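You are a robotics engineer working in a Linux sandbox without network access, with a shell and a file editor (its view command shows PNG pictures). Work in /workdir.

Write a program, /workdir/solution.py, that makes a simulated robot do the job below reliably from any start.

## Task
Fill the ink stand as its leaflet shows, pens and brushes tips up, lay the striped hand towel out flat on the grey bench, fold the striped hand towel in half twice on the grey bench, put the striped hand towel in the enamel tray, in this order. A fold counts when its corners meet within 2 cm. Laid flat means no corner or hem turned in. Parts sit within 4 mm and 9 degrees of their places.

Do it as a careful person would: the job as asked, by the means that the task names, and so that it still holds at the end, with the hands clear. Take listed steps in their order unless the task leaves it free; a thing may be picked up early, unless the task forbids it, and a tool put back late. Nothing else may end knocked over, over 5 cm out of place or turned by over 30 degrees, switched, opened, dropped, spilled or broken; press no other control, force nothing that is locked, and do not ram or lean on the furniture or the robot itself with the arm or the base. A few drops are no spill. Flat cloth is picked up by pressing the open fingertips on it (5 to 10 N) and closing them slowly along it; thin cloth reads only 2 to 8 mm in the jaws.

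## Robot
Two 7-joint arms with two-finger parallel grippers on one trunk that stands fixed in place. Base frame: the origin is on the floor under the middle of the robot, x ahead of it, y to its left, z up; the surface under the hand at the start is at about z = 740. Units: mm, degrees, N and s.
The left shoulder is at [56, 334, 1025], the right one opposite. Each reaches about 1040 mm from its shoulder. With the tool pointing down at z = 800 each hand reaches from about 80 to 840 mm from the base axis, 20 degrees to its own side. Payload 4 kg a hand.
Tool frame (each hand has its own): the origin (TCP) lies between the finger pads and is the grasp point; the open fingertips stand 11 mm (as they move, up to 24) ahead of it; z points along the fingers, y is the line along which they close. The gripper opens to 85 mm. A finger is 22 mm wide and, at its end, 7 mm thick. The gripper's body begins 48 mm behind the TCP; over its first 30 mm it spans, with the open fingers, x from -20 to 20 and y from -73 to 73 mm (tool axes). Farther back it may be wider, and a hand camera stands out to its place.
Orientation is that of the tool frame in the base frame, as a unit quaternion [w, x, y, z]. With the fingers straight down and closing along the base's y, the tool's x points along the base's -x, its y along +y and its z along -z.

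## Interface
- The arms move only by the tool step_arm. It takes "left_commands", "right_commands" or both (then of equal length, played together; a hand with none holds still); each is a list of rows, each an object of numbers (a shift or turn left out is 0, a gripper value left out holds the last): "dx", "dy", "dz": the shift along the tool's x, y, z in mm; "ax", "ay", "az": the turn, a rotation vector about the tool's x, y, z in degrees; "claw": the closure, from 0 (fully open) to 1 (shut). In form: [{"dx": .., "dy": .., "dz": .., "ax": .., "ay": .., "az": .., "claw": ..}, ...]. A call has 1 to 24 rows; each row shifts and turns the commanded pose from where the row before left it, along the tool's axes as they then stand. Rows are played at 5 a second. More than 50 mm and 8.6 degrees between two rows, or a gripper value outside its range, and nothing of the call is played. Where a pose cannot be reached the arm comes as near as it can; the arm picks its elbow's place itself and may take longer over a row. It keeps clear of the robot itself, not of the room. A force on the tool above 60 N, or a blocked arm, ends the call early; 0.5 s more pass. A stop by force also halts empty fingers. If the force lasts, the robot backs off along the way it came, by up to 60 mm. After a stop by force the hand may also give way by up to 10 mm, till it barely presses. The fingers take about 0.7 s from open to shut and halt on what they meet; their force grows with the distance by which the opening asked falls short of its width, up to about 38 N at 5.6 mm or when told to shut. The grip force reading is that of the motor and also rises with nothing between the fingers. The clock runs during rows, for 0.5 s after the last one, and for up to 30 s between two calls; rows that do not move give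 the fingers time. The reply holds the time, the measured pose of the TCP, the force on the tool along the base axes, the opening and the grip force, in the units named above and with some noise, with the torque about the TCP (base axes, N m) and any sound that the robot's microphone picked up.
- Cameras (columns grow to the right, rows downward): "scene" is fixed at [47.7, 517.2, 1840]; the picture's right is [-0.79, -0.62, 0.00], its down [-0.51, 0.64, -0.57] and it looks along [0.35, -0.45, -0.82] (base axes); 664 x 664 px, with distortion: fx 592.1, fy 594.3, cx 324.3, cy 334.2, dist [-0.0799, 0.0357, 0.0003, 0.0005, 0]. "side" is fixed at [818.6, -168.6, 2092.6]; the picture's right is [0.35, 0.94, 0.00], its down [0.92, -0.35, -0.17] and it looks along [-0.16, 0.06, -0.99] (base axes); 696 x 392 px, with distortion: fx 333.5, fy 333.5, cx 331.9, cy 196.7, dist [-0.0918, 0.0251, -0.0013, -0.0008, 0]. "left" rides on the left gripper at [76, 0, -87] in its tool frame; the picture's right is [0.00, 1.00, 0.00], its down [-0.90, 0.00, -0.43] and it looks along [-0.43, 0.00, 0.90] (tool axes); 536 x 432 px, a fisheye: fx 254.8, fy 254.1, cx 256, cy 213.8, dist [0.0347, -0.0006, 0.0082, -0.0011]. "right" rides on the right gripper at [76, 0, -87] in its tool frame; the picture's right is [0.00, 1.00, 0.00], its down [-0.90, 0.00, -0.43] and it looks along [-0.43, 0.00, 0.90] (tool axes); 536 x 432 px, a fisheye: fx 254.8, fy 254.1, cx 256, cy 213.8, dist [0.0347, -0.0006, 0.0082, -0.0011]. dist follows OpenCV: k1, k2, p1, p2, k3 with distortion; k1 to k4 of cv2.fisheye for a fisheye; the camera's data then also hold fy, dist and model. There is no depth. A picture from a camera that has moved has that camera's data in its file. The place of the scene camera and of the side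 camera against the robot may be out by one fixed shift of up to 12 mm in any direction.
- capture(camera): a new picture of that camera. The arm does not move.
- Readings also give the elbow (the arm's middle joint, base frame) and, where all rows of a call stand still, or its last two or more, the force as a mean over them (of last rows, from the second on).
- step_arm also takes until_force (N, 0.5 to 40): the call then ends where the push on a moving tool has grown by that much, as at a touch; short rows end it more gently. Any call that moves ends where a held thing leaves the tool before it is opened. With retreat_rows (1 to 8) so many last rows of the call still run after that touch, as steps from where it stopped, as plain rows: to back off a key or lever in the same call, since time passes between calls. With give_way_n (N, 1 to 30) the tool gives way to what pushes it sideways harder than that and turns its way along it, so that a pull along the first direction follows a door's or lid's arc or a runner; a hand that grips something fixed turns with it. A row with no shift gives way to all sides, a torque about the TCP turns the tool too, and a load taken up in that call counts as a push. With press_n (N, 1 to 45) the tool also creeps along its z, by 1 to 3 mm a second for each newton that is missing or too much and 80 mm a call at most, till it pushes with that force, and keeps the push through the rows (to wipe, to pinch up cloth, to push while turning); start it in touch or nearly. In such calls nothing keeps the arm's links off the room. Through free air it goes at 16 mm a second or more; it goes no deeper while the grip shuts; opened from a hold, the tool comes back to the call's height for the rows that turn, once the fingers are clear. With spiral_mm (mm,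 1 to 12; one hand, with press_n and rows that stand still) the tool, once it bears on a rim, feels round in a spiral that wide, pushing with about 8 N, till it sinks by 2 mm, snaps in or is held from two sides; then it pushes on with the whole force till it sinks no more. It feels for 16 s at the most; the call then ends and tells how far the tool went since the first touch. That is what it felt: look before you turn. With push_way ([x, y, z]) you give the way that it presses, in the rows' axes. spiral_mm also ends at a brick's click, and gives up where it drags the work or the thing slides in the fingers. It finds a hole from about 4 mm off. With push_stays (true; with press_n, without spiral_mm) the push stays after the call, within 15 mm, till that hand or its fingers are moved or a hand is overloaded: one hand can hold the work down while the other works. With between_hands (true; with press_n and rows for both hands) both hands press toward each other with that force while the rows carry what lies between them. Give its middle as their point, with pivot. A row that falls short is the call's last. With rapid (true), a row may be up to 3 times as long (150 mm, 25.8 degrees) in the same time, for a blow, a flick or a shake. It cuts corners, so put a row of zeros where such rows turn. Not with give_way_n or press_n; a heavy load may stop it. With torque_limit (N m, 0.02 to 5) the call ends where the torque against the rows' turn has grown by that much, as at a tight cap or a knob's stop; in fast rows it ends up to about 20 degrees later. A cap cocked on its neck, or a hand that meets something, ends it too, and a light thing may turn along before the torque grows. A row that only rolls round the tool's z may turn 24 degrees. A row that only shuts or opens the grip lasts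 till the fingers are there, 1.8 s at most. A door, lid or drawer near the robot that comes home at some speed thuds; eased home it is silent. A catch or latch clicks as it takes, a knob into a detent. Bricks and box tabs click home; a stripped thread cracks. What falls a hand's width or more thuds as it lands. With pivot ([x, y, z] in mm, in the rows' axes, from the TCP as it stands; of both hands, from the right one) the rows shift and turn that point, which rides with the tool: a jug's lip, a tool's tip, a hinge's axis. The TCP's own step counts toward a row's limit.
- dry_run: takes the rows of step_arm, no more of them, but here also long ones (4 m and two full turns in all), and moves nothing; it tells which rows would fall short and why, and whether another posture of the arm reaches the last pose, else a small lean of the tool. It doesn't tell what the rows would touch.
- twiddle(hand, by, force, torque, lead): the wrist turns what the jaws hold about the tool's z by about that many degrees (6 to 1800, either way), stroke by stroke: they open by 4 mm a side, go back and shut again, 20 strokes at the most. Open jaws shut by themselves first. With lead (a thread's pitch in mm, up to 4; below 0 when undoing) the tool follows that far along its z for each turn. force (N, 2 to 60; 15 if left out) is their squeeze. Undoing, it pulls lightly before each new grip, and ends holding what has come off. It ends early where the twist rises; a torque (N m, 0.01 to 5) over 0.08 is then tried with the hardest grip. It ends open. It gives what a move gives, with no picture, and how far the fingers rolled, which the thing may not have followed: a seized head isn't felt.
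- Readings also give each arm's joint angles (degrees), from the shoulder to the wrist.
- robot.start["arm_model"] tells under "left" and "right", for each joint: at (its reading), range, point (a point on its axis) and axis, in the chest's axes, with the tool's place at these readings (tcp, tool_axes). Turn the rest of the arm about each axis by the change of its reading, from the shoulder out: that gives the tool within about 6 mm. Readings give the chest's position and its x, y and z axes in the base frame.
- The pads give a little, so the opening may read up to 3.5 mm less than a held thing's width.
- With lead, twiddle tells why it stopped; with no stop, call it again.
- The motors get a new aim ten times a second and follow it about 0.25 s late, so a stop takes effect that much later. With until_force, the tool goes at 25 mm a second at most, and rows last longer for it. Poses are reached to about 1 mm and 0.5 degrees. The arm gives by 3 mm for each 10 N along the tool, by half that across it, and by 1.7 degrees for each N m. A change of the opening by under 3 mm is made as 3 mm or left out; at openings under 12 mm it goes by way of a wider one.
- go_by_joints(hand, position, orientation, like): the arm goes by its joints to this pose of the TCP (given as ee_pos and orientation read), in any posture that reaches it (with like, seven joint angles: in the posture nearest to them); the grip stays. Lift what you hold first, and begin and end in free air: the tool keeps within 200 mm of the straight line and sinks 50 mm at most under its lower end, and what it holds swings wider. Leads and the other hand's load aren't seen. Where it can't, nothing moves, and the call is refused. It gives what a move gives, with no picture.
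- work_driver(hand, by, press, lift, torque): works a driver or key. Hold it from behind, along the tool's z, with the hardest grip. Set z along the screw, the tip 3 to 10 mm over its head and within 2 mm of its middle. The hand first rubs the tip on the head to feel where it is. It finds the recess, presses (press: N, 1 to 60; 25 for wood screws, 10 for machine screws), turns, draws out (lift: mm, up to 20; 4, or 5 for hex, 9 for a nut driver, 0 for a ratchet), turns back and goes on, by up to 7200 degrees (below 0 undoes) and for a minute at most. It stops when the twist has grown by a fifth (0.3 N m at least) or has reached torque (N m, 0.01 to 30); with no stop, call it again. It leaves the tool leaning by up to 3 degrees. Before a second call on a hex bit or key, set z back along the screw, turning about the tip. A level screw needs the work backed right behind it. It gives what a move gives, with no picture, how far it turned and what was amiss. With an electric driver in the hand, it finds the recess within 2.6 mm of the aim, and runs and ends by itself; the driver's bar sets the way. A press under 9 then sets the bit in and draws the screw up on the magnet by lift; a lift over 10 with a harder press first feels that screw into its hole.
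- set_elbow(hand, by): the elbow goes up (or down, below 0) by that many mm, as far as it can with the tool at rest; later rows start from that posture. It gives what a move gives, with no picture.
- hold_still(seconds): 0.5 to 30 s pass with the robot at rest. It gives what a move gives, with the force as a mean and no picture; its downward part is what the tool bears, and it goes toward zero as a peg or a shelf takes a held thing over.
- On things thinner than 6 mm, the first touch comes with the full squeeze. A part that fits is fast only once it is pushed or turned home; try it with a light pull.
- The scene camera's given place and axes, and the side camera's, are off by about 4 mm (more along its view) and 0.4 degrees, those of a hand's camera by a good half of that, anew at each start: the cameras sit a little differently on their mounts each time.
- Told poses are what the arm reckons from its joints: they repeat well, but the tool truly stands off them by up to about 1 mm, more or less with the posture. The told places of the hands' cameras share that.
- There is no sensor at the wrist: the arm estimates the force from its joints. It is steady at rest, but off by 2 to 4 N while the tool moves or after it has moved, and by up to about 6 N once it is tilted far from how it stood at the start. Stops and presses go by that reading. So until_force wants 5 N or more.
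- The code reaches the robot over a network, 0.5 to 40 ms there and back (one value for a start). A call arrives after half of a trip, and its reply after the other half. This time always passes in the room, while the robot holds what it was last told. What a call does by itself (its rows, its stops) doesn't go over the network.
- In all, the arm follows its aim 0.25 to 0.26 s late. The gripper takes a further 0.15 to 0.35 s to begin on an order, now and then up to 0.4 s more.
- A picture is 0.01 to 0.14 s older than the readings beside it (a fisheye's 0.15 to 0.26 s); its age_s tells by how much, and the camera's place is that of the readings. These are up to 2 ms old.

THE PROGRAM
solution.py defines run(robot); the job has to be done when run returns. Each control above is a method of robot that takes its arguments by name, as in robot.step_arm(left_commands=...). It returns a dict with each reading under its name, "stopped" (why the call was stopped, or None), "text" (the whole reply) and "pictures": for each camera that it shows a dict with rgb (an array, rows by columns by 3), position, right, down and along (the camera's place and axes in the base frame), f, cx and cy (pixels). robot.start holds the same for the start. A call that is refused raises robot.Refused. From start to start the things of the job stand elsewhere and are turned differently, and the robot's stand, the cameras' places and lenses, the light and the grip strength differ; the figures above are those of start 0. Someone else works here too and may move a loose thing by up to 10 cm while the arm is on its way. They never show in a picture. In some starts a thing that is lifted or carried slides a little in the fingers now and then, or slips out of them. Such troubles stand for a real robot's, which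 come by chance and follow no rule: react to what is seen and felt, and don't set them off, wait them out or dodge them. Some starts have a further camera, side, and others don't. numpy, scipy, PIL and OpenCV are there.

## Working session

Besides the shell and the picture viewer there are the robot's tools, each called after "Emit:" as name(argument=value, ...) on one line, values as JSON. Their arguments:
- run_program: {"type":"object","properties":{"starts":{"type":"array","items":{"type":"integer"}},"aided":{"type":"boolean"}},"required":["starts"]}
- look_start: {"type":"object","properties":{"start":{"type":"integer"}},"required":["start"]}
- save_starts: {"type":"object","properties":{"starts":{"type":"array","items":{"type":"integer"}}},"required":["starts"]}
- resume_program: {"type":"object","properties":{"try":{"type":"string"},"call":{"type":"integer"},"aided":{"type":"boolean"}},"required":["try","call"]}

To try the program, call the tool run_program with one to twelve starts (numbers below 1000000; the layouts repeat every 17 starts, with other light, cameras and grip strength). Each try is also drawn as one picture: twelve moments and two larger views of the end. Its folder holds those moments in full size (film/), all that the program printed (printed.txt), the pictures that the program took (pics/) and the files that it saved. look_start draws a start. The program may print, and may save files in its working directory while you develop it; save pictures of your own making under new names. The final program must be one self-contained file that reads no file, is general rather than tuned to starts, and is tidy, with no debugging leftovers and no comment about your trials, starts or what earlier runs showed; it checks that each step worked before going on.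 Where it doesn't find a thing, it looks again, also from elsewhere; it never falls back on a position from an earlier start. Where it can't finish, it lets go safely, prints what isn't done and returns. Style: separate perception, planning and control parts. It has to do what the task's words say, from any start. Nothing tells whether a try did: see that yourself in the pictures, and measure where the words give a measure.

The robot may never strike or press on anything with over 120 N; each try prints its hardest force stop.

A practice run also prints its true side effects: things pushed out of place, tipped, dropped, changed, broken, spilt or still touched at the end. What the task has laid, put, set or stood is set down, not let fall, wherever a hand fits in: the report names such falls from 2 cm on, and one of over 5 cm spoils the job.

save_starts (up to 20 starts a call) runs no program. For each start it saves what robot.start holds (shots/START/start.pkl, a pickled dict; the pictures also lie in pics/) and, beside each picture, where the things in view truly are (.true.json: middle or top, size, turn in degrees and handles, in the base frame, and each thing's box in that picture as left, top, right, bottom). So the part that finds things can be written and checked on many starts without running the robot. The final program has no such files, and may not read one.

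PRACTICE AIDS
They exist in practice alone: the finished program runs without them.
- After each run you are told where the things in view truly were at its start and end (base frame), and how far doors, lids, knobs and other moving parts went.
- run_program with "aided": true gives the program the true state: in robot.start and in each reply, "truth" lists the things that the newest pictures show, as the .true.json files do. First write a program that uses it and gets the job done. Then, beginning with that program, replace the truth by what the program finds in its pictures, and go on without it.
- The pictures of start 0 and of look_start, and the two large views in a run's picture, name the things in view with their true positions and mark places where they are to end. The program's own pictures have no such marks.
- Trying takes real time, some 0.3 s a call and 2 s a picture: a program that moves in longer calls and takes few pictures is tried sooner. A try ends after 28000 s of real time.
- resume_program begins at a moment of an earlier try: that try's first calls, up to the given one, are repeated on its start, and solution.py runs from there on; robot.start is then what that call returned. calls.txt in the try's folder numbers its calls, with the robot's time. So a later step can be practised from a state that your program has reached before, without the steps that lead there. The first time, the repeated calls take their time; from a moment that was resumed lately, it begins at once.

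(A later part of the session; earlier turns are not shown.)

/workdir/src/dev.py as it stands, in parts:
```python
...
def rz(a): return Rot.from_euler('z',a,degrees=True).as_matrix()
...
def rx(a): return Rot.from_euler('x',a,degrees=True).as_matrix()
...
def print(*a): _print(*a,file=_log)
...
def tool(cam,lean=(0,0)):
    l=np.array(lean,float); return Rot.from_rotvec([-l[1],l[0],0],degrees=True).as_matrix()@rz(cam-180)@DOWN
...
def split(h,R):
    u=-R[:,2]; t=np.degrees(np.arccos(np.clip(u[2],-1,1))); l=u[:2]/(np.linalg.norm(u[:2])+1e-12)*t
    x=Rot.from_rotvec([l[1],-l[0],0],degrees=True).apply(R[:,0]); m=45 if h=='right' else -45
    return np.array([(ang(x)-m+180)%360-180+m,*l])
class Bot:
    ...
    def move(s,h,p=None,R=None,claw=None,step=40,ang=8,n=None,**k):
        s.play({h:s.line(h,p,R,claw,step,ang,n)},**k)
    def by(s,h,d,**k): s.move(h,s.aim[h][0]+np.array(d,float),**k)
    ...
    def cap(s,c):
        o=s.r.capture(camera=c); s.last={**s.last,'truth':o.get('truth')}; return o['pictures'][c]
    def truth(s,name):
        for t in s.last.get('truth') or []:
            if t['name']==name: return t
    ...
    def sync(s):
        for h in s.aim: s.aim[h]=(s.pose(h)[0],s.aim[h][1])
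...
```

```bash
cd /workdir && cat src/cam.py src/kin.py mk.sh mont.py && cat shots/0/pics/000_scene.true.json | head -150
```

```text
import numpy as np, cv2, json
from PIL import Image
def load(path):
    d=json.load(open(path.replace('.png','.json'))); d['rgb']=np.array(Image.open(path).convert('RGB')); return d
def project(pic,P):
    R=np.array([pic['right'],pic['down'],pic['along']]); q=(np.asarray(P,float)-pic['position'])@R.T
    x,y,z=q[...,0],q[...,1],q[...,2]; k=pic['dist']
    if pic['model']=='fisheye':
        r=np.hypot(x,y)+1e-9; t=np.arctan2(r,z); t2=t*t
        s=t*(1+t2*(k[0]+t2*(k[1]+t2*(k[2]+t2*k[3]))))/r; u,v=x*s,y*s
    else:
        x,y=x/z,y/z; r2=x*x+y*y; s=1+r2*(k[0]+r2*(k[1]+r2*k[4]))
        u=x*s+2*k[2]*x*y+k[3]*(r2+2*x*x); v=y*s+k[2]*(r2+2*y*y)+2*k[3]*x*y
    return np.stack([pic['f']*u+pic['cx'],pic['fy']*v+pic['cy']],-1)
def ortho(pic,c,z,w,h,res,yaw=0):
    a=np.radians(yaw); ex=np.array([np.cos(a),np.sin(a),0]); ey=np.array([-np.sin(a),np.cos(a),0])
    i,j=np.mgrid[0:int(h/res),0:int(w/res)]
    P=np.array([c[0],c[1],z])+((h/2-i*res)[...,None]*ex)+((w/2-j*res)[...,None]*ey)
    uv=project(pic,P).astype(np.float32)
    return cv2.remap(pic['rgb'],uv[...,0],uv[...,1],cv2.INTER_CUBIC)
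import numpy as np, pickle
from scipy.spatial.transform import Rotation as Rot
class Kin:
    def __init__(s,m,chest):
        s.q0=np.array(m['at']); s.lim=np.array(m['range']); s.pt=np.array(m['point'])+chest; s.ax=np.array(m['axis']); s.ax/=np.linalg.norm(s.ax,axis=1)[:,None]
        s.tcp=np.array(m['tcp'])+chest; s.R0=np.array(m['tool_axes']).T
    def fk(s,q):
        R=np.eye(3); t=np.zeros(3); P=[];A=[]
        Rs=Rot.from_rotvec(s.ax*np.radians(q-s.q0)[:,None]).as_matrix()
        for p,a,r in zip(s.pt,s.ax,Rs):
            P.append(R@p+t); A.append(R@a); t=t+R@(p-r@p); R=R@r
        return R@s.tcp+t,R@s.R0,np.array(P),np.array(A)
def swivel(P,side):
    S,E,W=P[1],P[3],P[5]; u=(W-S)/np.linalg.norm(W-S); up=np.array([0,0,1.])-u*u[2]; up/=np.linalg.norm(up); l=np.cross(up,u)
    return np.degrees(np.arctan2(side*(E-S)@l,(E-S)@up))
#!/bin/bash
cd /workdir; o=""; for f in "$@"; do o="$o src/$f.py"; done; cat $o > solution.py; python3 -m py_compile solution.py
import sys
from PIL import Image
# mont.py out cols scale files...
out,cols,sc=sys.argv[1],int(sys.argv[2]),float(sys.argv[3])
ims=[Image.open(f).convert('RGB') for f in sys.argv[4:]]
ims=[im.resize((int(im.width*sc),int(im.height*sc)),Image.LANCZOS) for im in ims]
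w=max(i.width for i in ims);h=max(i.height for i in ims)
W=Image.new('RGB',(w*cols,h*((len(ims)+cols-1)//cols)))
for i,im in enumerate(ims): W.paste(im,(w*(i%cols),h*(i//cols)))
W.save(out)
{"time_s": 0.0, "things": [{"name": "ink stand", "centre": [611.0, -91.0, 753.0], "size": [224.0, 92.0, 26.0], "yaw": -88.0, "tilt": 0, "foot_top_z": [740.0, 766.0], "box": [248, 267, 341, 355]}, {"name": "black ink bottle", "centre": [573.0, 121.0, 767.0], "size": [32.0, 32.0, 55.0], "yaw": 173.0, "tilt": 0, "foot_top_z": [740.0, 795.0], "box": [235, 367, 257, 393]}, {"name": "red ink bottle", "centre": [510.0, 210.0, 776.0], "size": [32.0, 32.0, 55.0], "yaw": 140.0, "tilt": 0, "foot_top_z": [749.0, 804.0], "box": [229, 412, 248, 437]}, {"name": "blue ink bottle", "centre": [513.0, 38.0, 767.0], "size": [32.0, 32.0, 55.0], "yaw": 111.0, "tilt": 0, "foot_top_z": [740.0, 795.0], "box": [283, 355, 302, 381]}, {"name": "rinsing pot", "centre": [354.0, 93.0, 766.0], "size": [38.0, 38.0, 52.0], "yaw": 96.0, "tilt": 0, "foot_top_z": [740.0, 792.0], "box": [327, 413, 347, 441]}, {"name": "green dip pen", "centre": [400.0, 264.0, 764.0], "size": [13.0, 11.0, 150.0], "yaw": 0.0, "tilt": 90, "foot_top_z": [755.0, 772.0], "box": [234, 451, 287, 512]}, {"name": "orange dip pen", "centre": [314.0, 264.0, 764.0], "size": [13.0, 11.0, 150.0], "yaw": 0.0, "tilt": 90, "foot_top_z": [755.0, 772.0], "box": [269, 477, 322, 540]}, {"name": "purple ink brush", "centre": [443.0, 264.0, 764.0], "size": [13.0, 11.0, 150.0], "yaw": 0.0, "tilt": 90, "foot_top_z": [755.0, 772.0], "box": [217, 437, 272, 497]}, {"name": "yellow ink brush", "centre": [357.0, 264.0, 764.0], "size": [13.0, 11.0, 150.0], "yaw": 0.0, "tilt": 90, "foot_top_z": [755.0, 772.0], "box": [251, 463, 305, 526]}, {"name": "striped hand towel",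 "centre": [462.0, -129.0, 759.0], "corners": [[378.0, -187.0, 748.0], [540.0, -206.0, 741.0], [554.0, -129.0, 753.0], [446.0, -28.0, 753.0]], "top_z": 813.0, "own_corners": [[419.0, -226.0, 741.0], [402.0, -89.0, 741.0], [450.0, -117.0, 813.0], [540.0, -206.0, 741.0]], "lies_open": 0.27, "box": [322, 296, 404, 368]}, {"name": "grey bench", "top": [636.0, -66.0, 740.0], "size": [1180.0, 760.0], "yaw": -90.0}, {"name": "towel tray", "top": [411.0, -347.0, 744.0], "size": [184.0, 234.0], "yaw": -81.0}, {"name": "pen board", "centre": [446.0, 264.0, 749.0], "size": [190.0, 320.0, 18.0], "yaw": -90.0, "tilt": 0, "foot_top_z": [740.0, 758.0], "box": [185, 395, 341, 552]}, {"name": "enamel tray", "centre": [411.0, -347.0, 752.0], "size": [190.0, 240.0, 25.0], "yaw": -81.0, "tilt": 0, "foot_top_z": [740.0, 765.0], "box": [369, 238, 490, 332]}]}
```

View /workdir/start0/pics/000_scene.png

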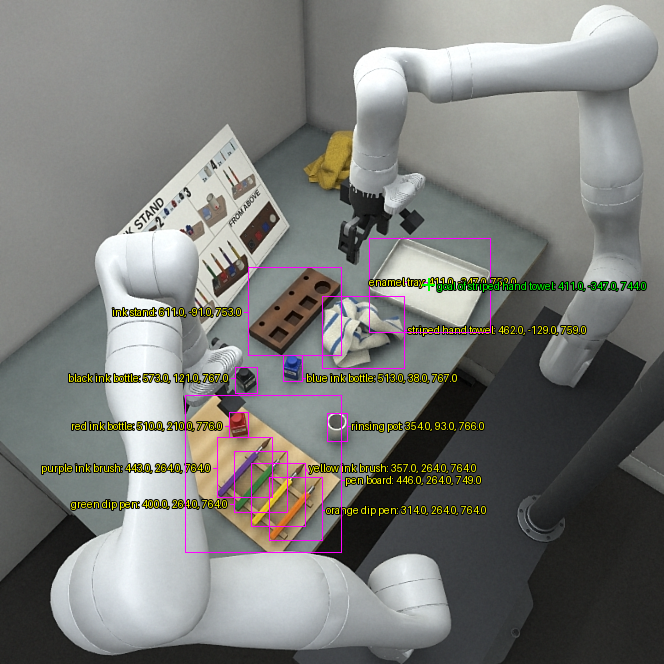

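```bash
cd /workdir && ls runs/003_start0 runs/003_start0/pics runs/002_start0/pics runs/003_start4/pics v && cat src/x1.py src/x3.py src/x4.py src/x5.py
```

```text
runs/002_start0/pics:
000_left.json
000_left.png
000_right.json
000_right.png
000_scene.json
000_scene.png
000_side.json
000_side.png
003_right.json
003_right.png
005_right.json
005_right.png
008_right.json
008_right.png
010_right.json
010_right.png
012_right.json
012_right.png
016_left.json
016_left.png

runs/003_start0:
calls.txt
film
film.png
pics
printed.txt
solution.py

runs/003_start0/pics:
000_left.json
000_left.png
000_right.json
000_right.png
000_scene.json
000_scene.png
000_side.json
000_side.png
009_right.json
009_right.png
013_right.json
013_right.png
015_right.json
015_right.png
019_scene.json
019_scene.png
020_right.json
020_right.png
022_left.json
022_left.png

runs/003_start4/pics:
000_left.json
000_left.png
000_right.json
000_right.png
000_scene.json
000_scene.png
000_side.json
000_side.png
009_right.json
009_right.png
013_right.json
013_right.png
015_right.json
015_right.png
019_scene.json
019_scene.png
020_right.json
020_right.png
022_left.json
022_left.png

v:
a.png
b.png
r0.png
r1.png
sc0.png
sc1.png
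sc2.png
def run(robot):
    b=Bot(robot)
    print('wall',time.time())
    c=b.towel()
    b.move('left',[450,330,1060],DOWN)
    b.move('left',n=2)
    b.move('left',[450,230,1060],DOWN)
    b.move('left',n=2)
    b.move('left',[450,330,1060],DOWN)
    b.move('left',n=2)
    t=b.truth('striped hand towel'); ce=np.array(t['centre'])
    k=np.argmax(np.linalg.norm((c-ce)[:,:2],axis=1)*(c[:,2]<750)*(c[:,0]<500))
    d=(ce-c[k])[:2]; d/=np.linalg.norm(d)
    g=c[k][:2]+d*15
    b.move('right',[g[0],g[1],830],DOWN,claw=0.5)
    b.cap('right')
    b.move('right',[g[0],g[1],770],DOWN)
    b.move('right',n=5,press_n=7)
    b.cap('right')
    b.play({'right':[(*b.aim['right'],c) for c in np.linspace(0.5,1,8)]},press_n=7)
    b.towel()
    b.cap('right')
    b.towel()
    b.by('right',[0,0,100],step=25)
    b.towel()
    b.move('right',[400,-150,1250],step=30)
    b.towel()
    b.cap('scene'); b.cap('right')
    b.towel()
    b.move('left',[400,150,1000],rx(-65)@rz(-90)@DOWN)
    b.cap('left')
    b.towel()
    print(b.last['text'])
    print('wall',time.time())
def run(robot):
    b=Bot(robot); V=RUN%2
    c=b.towel()
    bench=b.truth('grey bench')['top']; fx=bench[0]-380; cy=bench[1]+20
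    if V==0:
        gr=c[3][:2]+[14,14]; gl=c[2][:2]+[14,-22]
        Rr,Rl=tool(45),tool(-45)
    else:
        gr=c[3][:2]+[8,18]; gl=c[2][:2]+[8,-18]
        Rr,Rl=tool(90),tool(-90)
        Rr,Rl=tool(-80),tool(80)
    b.both([*gl,830],Rl,[*gr,830],Rr,claw=0.55); b.sync()
    b.both([*gl,767],Rl,[*gr,767],Rr)
    b.pinch(['left','right'],0.55); b.towel(); b.cap('left'); b.cap('right')
    w=(gl[1]-gr[1])/2
    b.both([fx+200,cy+w,1060],Rl,[fx+200,cy-w,1060],Rr,step=30); b.sync(); b.towel()
    b.both([fx+285,cy+w,1010],Rl,[fx+285,cy-w,1010],Rr,step=20); b.towel(); b.cap('scene')
    L=ry(15)
    b.both([fx+60,cy+w,790],L@Rl,[fx+60,cy-w,790],L@Rr,step=20); b.towel()
    b.both([fx+30,cy+w,772],None,[fx+30,cy-w,772],None,step=20); b.towel()
    b.both(None,None,None,None,n=2,claw=0.5)
    b.both([fx+50,cy+w,850],None,[fx+50,cy-w,850],None,step=20); b.towel()
    b.both([450,300,1050],tool(-90),[fx+220,cy,960],tool(170,(20,0)),claw=0); b.cap('right'); b.towel()
def arc(b,h,p1,R1,H,n):
    w=b.line(h,p1,R1,n=n); p0=b.aim[h][0]; out=[]
    for i,(p,R,c) in enumerate(w):
        t=(i+1)/n*np.pi; s=(1-np.cos(t))/2
        out.append((p0+(np.array(p1)-p0)*s+[0,0,H*np.sin(t)],R,c))
    return out
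def run(robot):
    b=Bot(robot)
    c=b.towel(); D=24; S=16
    ex=unit((c[0]+c[1]-c[2]-c[3])[:2]); ey=np.array([-ex[1],ex[0]]); a=ang(ex)
    Rr,Rl=tool(a+90),tool(a-90)
    b.hem({'right':(c[3][:2]+ex*D+ey*S,ex,ry(18)@Rr),'left':(c[2][:2]+ex*D-ey*S,ex,Rl)}); b.towel(); b.cap('left'); b.cap('right')
    P={'right':arc(b,'right',[*(c[0][:2]-ex*D+ey*S),774],Rr,60,14),'left':arc(b,'left',[*(c[1][:2]-ex*D-ey*S),774],Rl,60,14)}
    b.play(P); b.towel(); b.cap('left'); b.cap('right')
    b.both(None,None,None,None,n=2,claw=0.7); b.towel()
    b.both(b.aim['left'][0]+[15,0,60],None,b.aim['right'][0]+[15,0,60],None,step=15); b.towel()
    b.both([450,300,1050],tool(-90),[400,-110,900],tool(170,(20,0)),claw=0); b.cap('right'); c=b.towel()
    m=(c[0]+c[3])[:2]/2-ex*58
    Rr=tool(a+180)
    b.hem({'right':(m+ey*30,ey,Rr)}); b.towel(); b.cap('right')
    m=(c[1]+c[2])[:2]/2-ex*58
    b.play({'right':arc(b,'right',[*(m-ey*30),778],Rr,100,18)}); b.towel(); b.cap('right')
    b.move('right',n=2,claw=0.7); b.towel()
    b.by('right',[0,15,60],step=15); b.towel()
    b.move('right',[400,0,880],tool(170,(20,0)),claw=0); b.cap('right'); c=b.towel()
    m=c.mean(0)[:2]-ex*58
    b.hem({'right':(m-ey*35,-ey,Rr)},claw0=0.45); b.towel(); b.cap('right')
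    b.by('right',[0,-90,180],step=20); b.towel()
    t=b.truth('enamel tray') or robot.start['truth'][-2]; print(t); tc=np.array(t['centre'][:2]); ta=t['yaw']+90; tx=np.array([np.cos(np.radians(ta)),np.sin(np.radians(ta))])
    Rr=tool(ta+90)
    b.move('right',[*(tc-tx*85),960],Rr,step=25); b.towel(); b.cap('scene')
    b.move('right',[*(tc-tx*85),925],Rr,step=25); b.towel()
    b.move('right',[*(tc+tx*55),785],Rr,step=20); b.towel()
    b.move('right',n=2,claw=0.7); b.towel()
    b.by('right',[*(tx*15),60],step=15); b.towel()
    b.move('right',[tc[0]+30,tc[1],900],tool(150,(20,0)),claw=0); b.cap('right'); c=b.towel()
def run(robot):
    b=Bot(robot); V=RUN%2
    def seq(*K): return {h:[k[h] for k in K] for h in K[0]}
    c=b.towel()
    m=c.mean(0)[:2]+[(58,45)[V],0]
    Rr=tool(0)
    b.ridge({'right':(m,Rr)},claw0=(0.3,0.05)[V],rows=(8,10)[V],press=(7,9)[V],z1=(768,764)[V]); b.towel(); b.cap('right')
    def one(y,z,l): return {'right':([m[0],y,z],tool(0,(0,-l)))}
    b.tips(seq(one(m[1],940,0),one(20,925,0))); b.towel(); b.cap('scene')
    b.tips(seq(one(0,890,10),one(-130,772,45),one(-160,756,50))); b.towel(); b.cap('right')
    b.move('right',n=2,claw=0.7); b.towel()
    b.tips(seq(one(-200,764,50),one(-210,830,30))); b.towel()
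    b.move('right',[330,-70,880],tool(0,(-10,0)),claw=0); b.cap('right'); c=b.towel()
```

```bash
cd /workdir && python3 mont.py v/a.png 3 1 runs/002_start0/pics/0{03,05,08,10,12}_right.png runs/002_start0/pics/016_left.png && cat src/x0.py && cat runs/002_start0/pics/005_right.json
```

```text
import numpy as np, cv2, pickle, time, os, json
from scipy.spatial.transform import Rotation as Rot
def qR(q): return Rot.from_quat([q[1],q[2],q[3],q[0]]).as_matrix()
DOWN=np.diag([-1.,1,-1])
def rz(a): return Rot.from_euler('z',a,degrees=True).as_matrix()
def ry(a): return Rot.from_euler('y',a,degrees=True).as_matrix()
def rx(a): return Rot.from_euler('x',a,degrees=True).as_matrix()
class Bot:
    def __init__(s,robot):
        s.r=robot; s.last=robot.start
    def pose(s,h): return np.array(s.last[h+'_ee_pos']),qR(s.last[h+'_orientation'])
    def rows(s,h,p,R,claw=None,step=40,ang=8):
        p0,R0=s.pose(h); p=np.array(p,float)
        rv=Rot.from_matrix(R0.T@R).as_rotvec(degrees=True)
        n=int(max(1,np.ceil(np.linalg.norm(p-p0)/step),np.ceil(np.linalg.norm(rv)/ang)))
        out=[];Rc=R0
        for i in range(n):
            d=Rc.T@(p-p0)/n
            r=dict(dx=d[0],dy=d[1],dz=d[2],ax=rv[0]/n,ay=rv[1]/n,az=rv[2]/n)
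            r={k:float(v) for k,v in r.items()}
            if claw is not None: r['claw']=claw
            out.append(r); Rc=Rc@Rot.from_rotvec(rv/n,degrees=True).as_matrix()
        return out
    def move(s,h,p,R,claw=None,**k):
        rows=s.rows(h,p,R,claw)
        for i in range(0,len(rows),24):
            t=time.time()
            s.last=s.r.step_arm(**{h+'_commands':rows[i:i+24]},**k)
            print('move',h,np.round(p),'->',s.last[h+'_ee_pos'],s.last['stopped'],list(s.last['pictures']) if 'pictures' in s.last else None,round(time.time()-t,2),s.last[h+'_joint angles'])
    def cap(s,c):
        t=time.time()
        o=s.r.capture(camera=c); print('cap',c,round(time.time()-t,2),list(o.keys()) ); return o
def run(robot):
    print(os.getcwd(),os.listdir('.'),os.path.exists('/workdir/src'), [a for a in dir(robot) if not a.startswith('_')])
    print(json.dumps(robot.start['truth']))
    b=Bot(robot)
    b.move('left',[450,330,1060],DOWN)
    print(b.last['text'])
    b.move('right',[640,-60,1060],ry(-25)@DOWN)
    b.cap('right')
    b.move('right',[720,-160,930],ry(-25)@DOWN)
    b.cap('right')
    b.move('right',[720,20,930],ry(-25)@DOWN)
    b.cap('right')
    b.move('right',[700,-91,850],DOWN)
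    b.cap('right')
    b.move('right',[560,40,830],DOWN)
    b.cap('right')
    b.move('right',[450,-150,1050],DOWN)
    b.move('left',[440,264,850],DOWN)
    o=b.cap('left')
    print(o['text']); print(json.dumps(o['truth']))
{"position": [616.7, -160.1, 975.0], "right": [-0.0024, 1.0, 0.0085], "down": [0.6304, -0.0051, 0.7762], "along": [0.7762, 0.0073, -0.6304], "f": 254.8, "cx": 256.0, "cy": 213.8, "fy": 254.1, "dist": [0.0347, -0.0006, 0.0082, -0.0011], "model": "fisheye", "age_s": 0.171}
```

View /workdir/v/a.png

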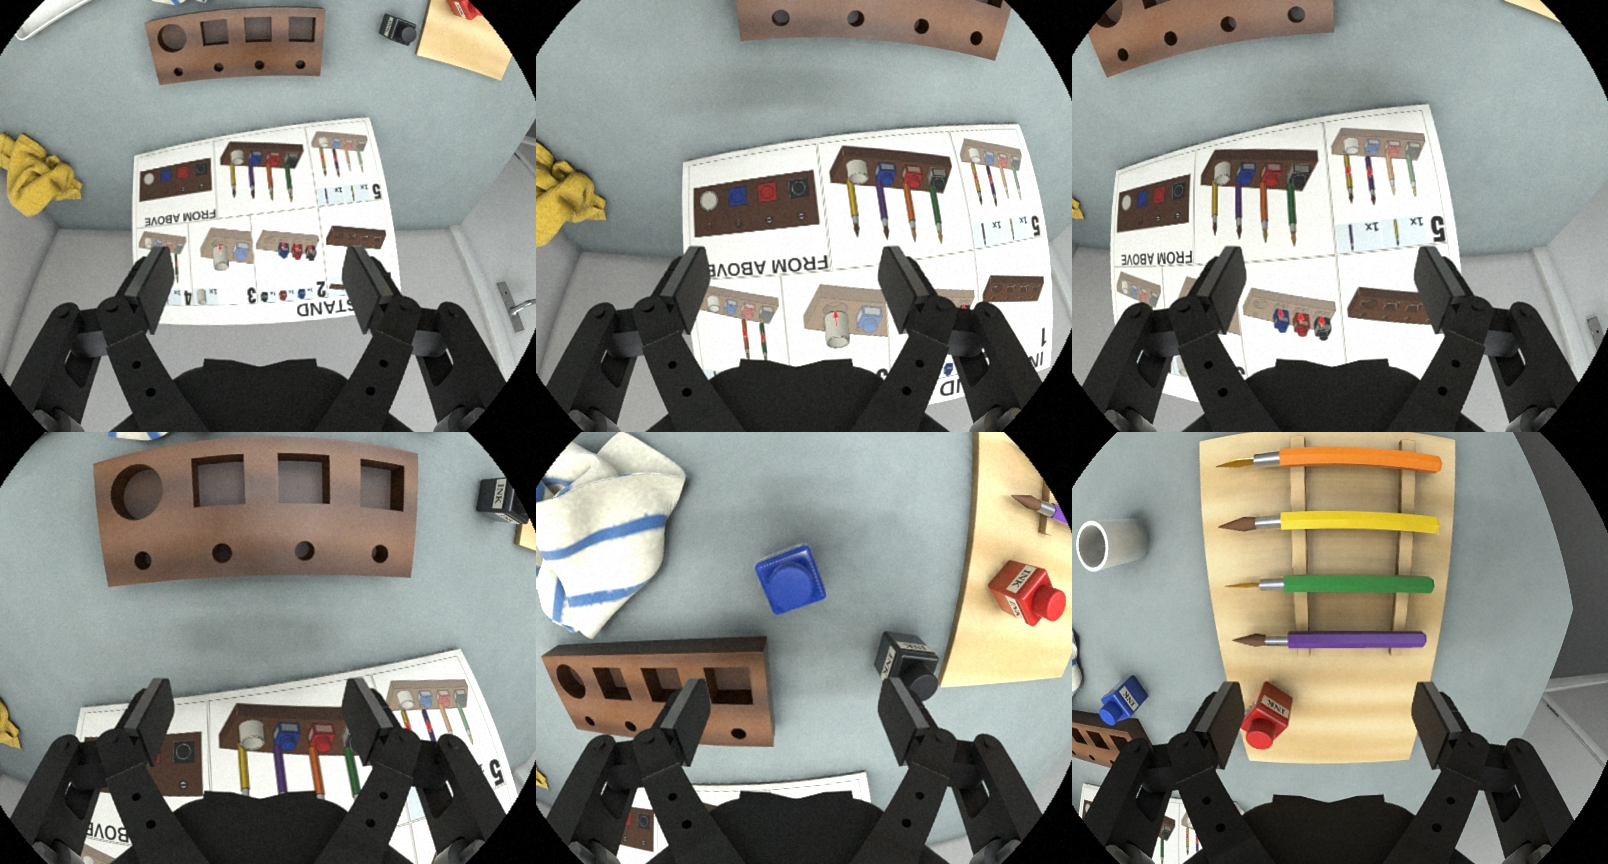

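```bash
cd /workdir && cat > src/x6.py <<'EOF'
def run(robot):
    b=Bot(robot); T={t['name']:t for t in robot.start['truth']}
    def tr(n):
        t=b.truth(n)
        if t: T[n]=t; print('   ',n,t['centre'],t['yaw'],t['tilt'],t['foot_top_z'])
        return T[n]
    def stand():
        t=tr('ink stand'); a=t['yaw']+90; return np.array(t['centre'][:2]),a
    def at(x,y):
        c,a=stand(); return c+rz(a)[:2,:2]@[x,y],a
    b.move('left',[350,520,1060],tool(-30))
    h='right'
    c,a=stand()
    b.move(h,[c[0]-20,c[1]-40,850],tool(90)); b.cap(h)
    for name,y,off in (('blue ink bottle',-26.5,(0,0)),('black ink bottle',82.5,(2,-1.5)),('rinsing pot',-80.3,(0,0))):
        t=T[name]; p=np.array(t['centre'][:2]); z=t['foot_top_z'][0]; cam=(t['yaw']-45)%90+45
        b.move(h,[*p,880],tool(cam),claw=0.3); b.cap(h)
        b.move(h,[*p,z+45],step=20)
        b.move(h,n=4,claw=1); tr(name)
        b.move(h,[*p,860],step=25); b.cap(h)
        g,a=at(-18,y); g=g+off
        b.move(h,[*g,850],tool(90+a)); b.move(h,[*g,766+45+3],step=15); b.cap(h); tr(name)
        b.move(h,n=3,press_n=10,spiral_mm=5); print(b.last['text']); tr(name); stand(); b.cap(h)
        b.move(h,n=2,claw=0.45); tr(name)
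        b.move(h,[*b.aim[h][0][:2],880],step=20); b.sync(); b.cap(h); tr(name); stand()
    for name,y,off,d in (('green dip pen',82.5,(0,0),55),('orange dip pen',28,(1.5,-1.5),55),('purple ink brush',-26.5,(0,0),45)):
        t=T[name]; p=np.array(t['centre'])+[0,75-d,0]; R=tool(90,(0,-50))
        b.move(h,[p[0],p[1]-100,900],R,claw=0.65); b.move(h,p-R[:,2]*50+[0,0,10],R); b.cap(h)
        b.move(h,p+[0,0,4],R,step=15); b.move(h,n=4,claw=1); tr(name); b.cap(h)
        b.move(h,p+[0,0,120],step=25); tr(name); b.cap(h)
        g,a=at(30,y); g=g+off
        R2=rz(a+180)@rx(-90)@R
        print(split(h,R2))
        q=np.r_[g,766+d+3]+rz(a+180)@rx(-90)@[0,0,4]
        b.move(h,[500,0,950],tool(0,(0,-40)))
        b.move(h,q+[0,0,60],R2); tr(name);b.cap(h); b.move(h,q,R2,step=15); tr(name); b.cap(h)
        b.move(h,n=3,press_n=8,spiral_mm=5,push_way=[float(v) for v in R2.T@[0,0,-1]]); print(b.last['text']); tr(name); stand(); b.cap(h)
        b.move(h,n=2,claw=0.65); tr(name)
        b.move(h,b.aim[h][0]+rz(a)@[0,-45,20],step=15); b.sync(); b.cap(h); tr(name); stand()
        b.by(h,[-60,0,150]); b.move(h,[450,0,1000],tool(0,(0,-40)))
    b.cap('scene')
EOF
./mk.sh dev x6
```

```text
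(no output)
```

Emit:
run_program(starts=[0], aided=true)

```text
start 0: the program ran to its end; ended at 215 s after 106 calls; force stops 1, the hardest at 62 N; side effects: none; picture: runs/012_start0/film.png
truly, at the start (base frame, mm): ink stand middle [611.0, -91.0, 753.0], turned -88.0 degrees; black ink bottle middle [573.0, 121.0, 767.0], turned 173.0 degrees; red ink bottle middle [510.0, 210.0, 776.0], turned 140.0 degrees; blue ink bottle middle [513.0, 38.0, 767.0], turned 111.0 degrees; rinsing pot middle [354.0, 93.0, 766.0], turned 96.0 degrees; green dip pen middle [400.0, 264.0, 764.0], turned 0.0 degrees; orange dip pen middle [314.0, 264.0, 764.0], turned 0.0 degrees; purple ink brush middle [443.0, 264.0, 764.0], turned 0.0 degrees; yellow ink brush middle [357.0, 264.0, 764.0], turned 0.0 degrees; striped hand towel middle [462.0, -129.0, 759.0], its own corners [[419.0, -226.0, 741.0], [402.0, -89.0, 741.0], [450.0, -117.0, 813.0], [540.0, -206.0, 741.0]], 27% lying open; grey bench top [636.0, -66.0, 740.0], turned -90.0 degrees; towel tray top [411.0, -347.0, 744.0], turned -81.0 degrees; pen board middle [446.0, 264.0, 749.0], turned -90.0 degrees; enamel tray middle [411.0, -347.0, 752.0], turned -81.0 degrees
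truly, at the end (base frame, mm): ink stand middle [369.0, 65.0, 753.0], turned -92.0 degrees; black ink bottle middle [502.0, 118.0, 767.0], turned 171.0 degrees; red ink bottle middle [515.0, 225.0, 776.0], turned 138.0 degrees; blue ink bottle middle [506.0, 22.0, 767.0], turned 113.0 degrees; rinsing pot middle [303.0, 115.0, 766.0], turned 95.0 degrees; green dip pen middle [403.0, 148.0, 821.0], turned 83.0 degrees; orange dip pen middle [401.0, 94.0, 821.0], turned 123.0 degrees; purple ink brush middle [398.0, 40.0, 821.0], turned 150.0 degrees; yellow ink brush middle [364.0, 285.0, 764.0], turned -2.0 degrees; striped hand towel middle [462.0, -129.0, 759.0], its own corners [[419.0, -227.0, 741.0], [402.0, -89.0, 741.0], [450.0, -117.0, 813.0], [540.0, -206.0, 741.0]], 27% lying open; grey bench top [636.0, -66.0, 740.0], turned -90.0 degrees; towel tray top [411.0, -347.0, 744.0], turned -81.0 degrees; pen board middle [453.0, 282.0, 749.0], turned -92.0 degrees; enamel tray middle [411.0, -347.0, 752.0], turned -81.0 degrees; ink stand leaflet middle [856.0, -69.0, 873.0], turned -80.0 degrees
```

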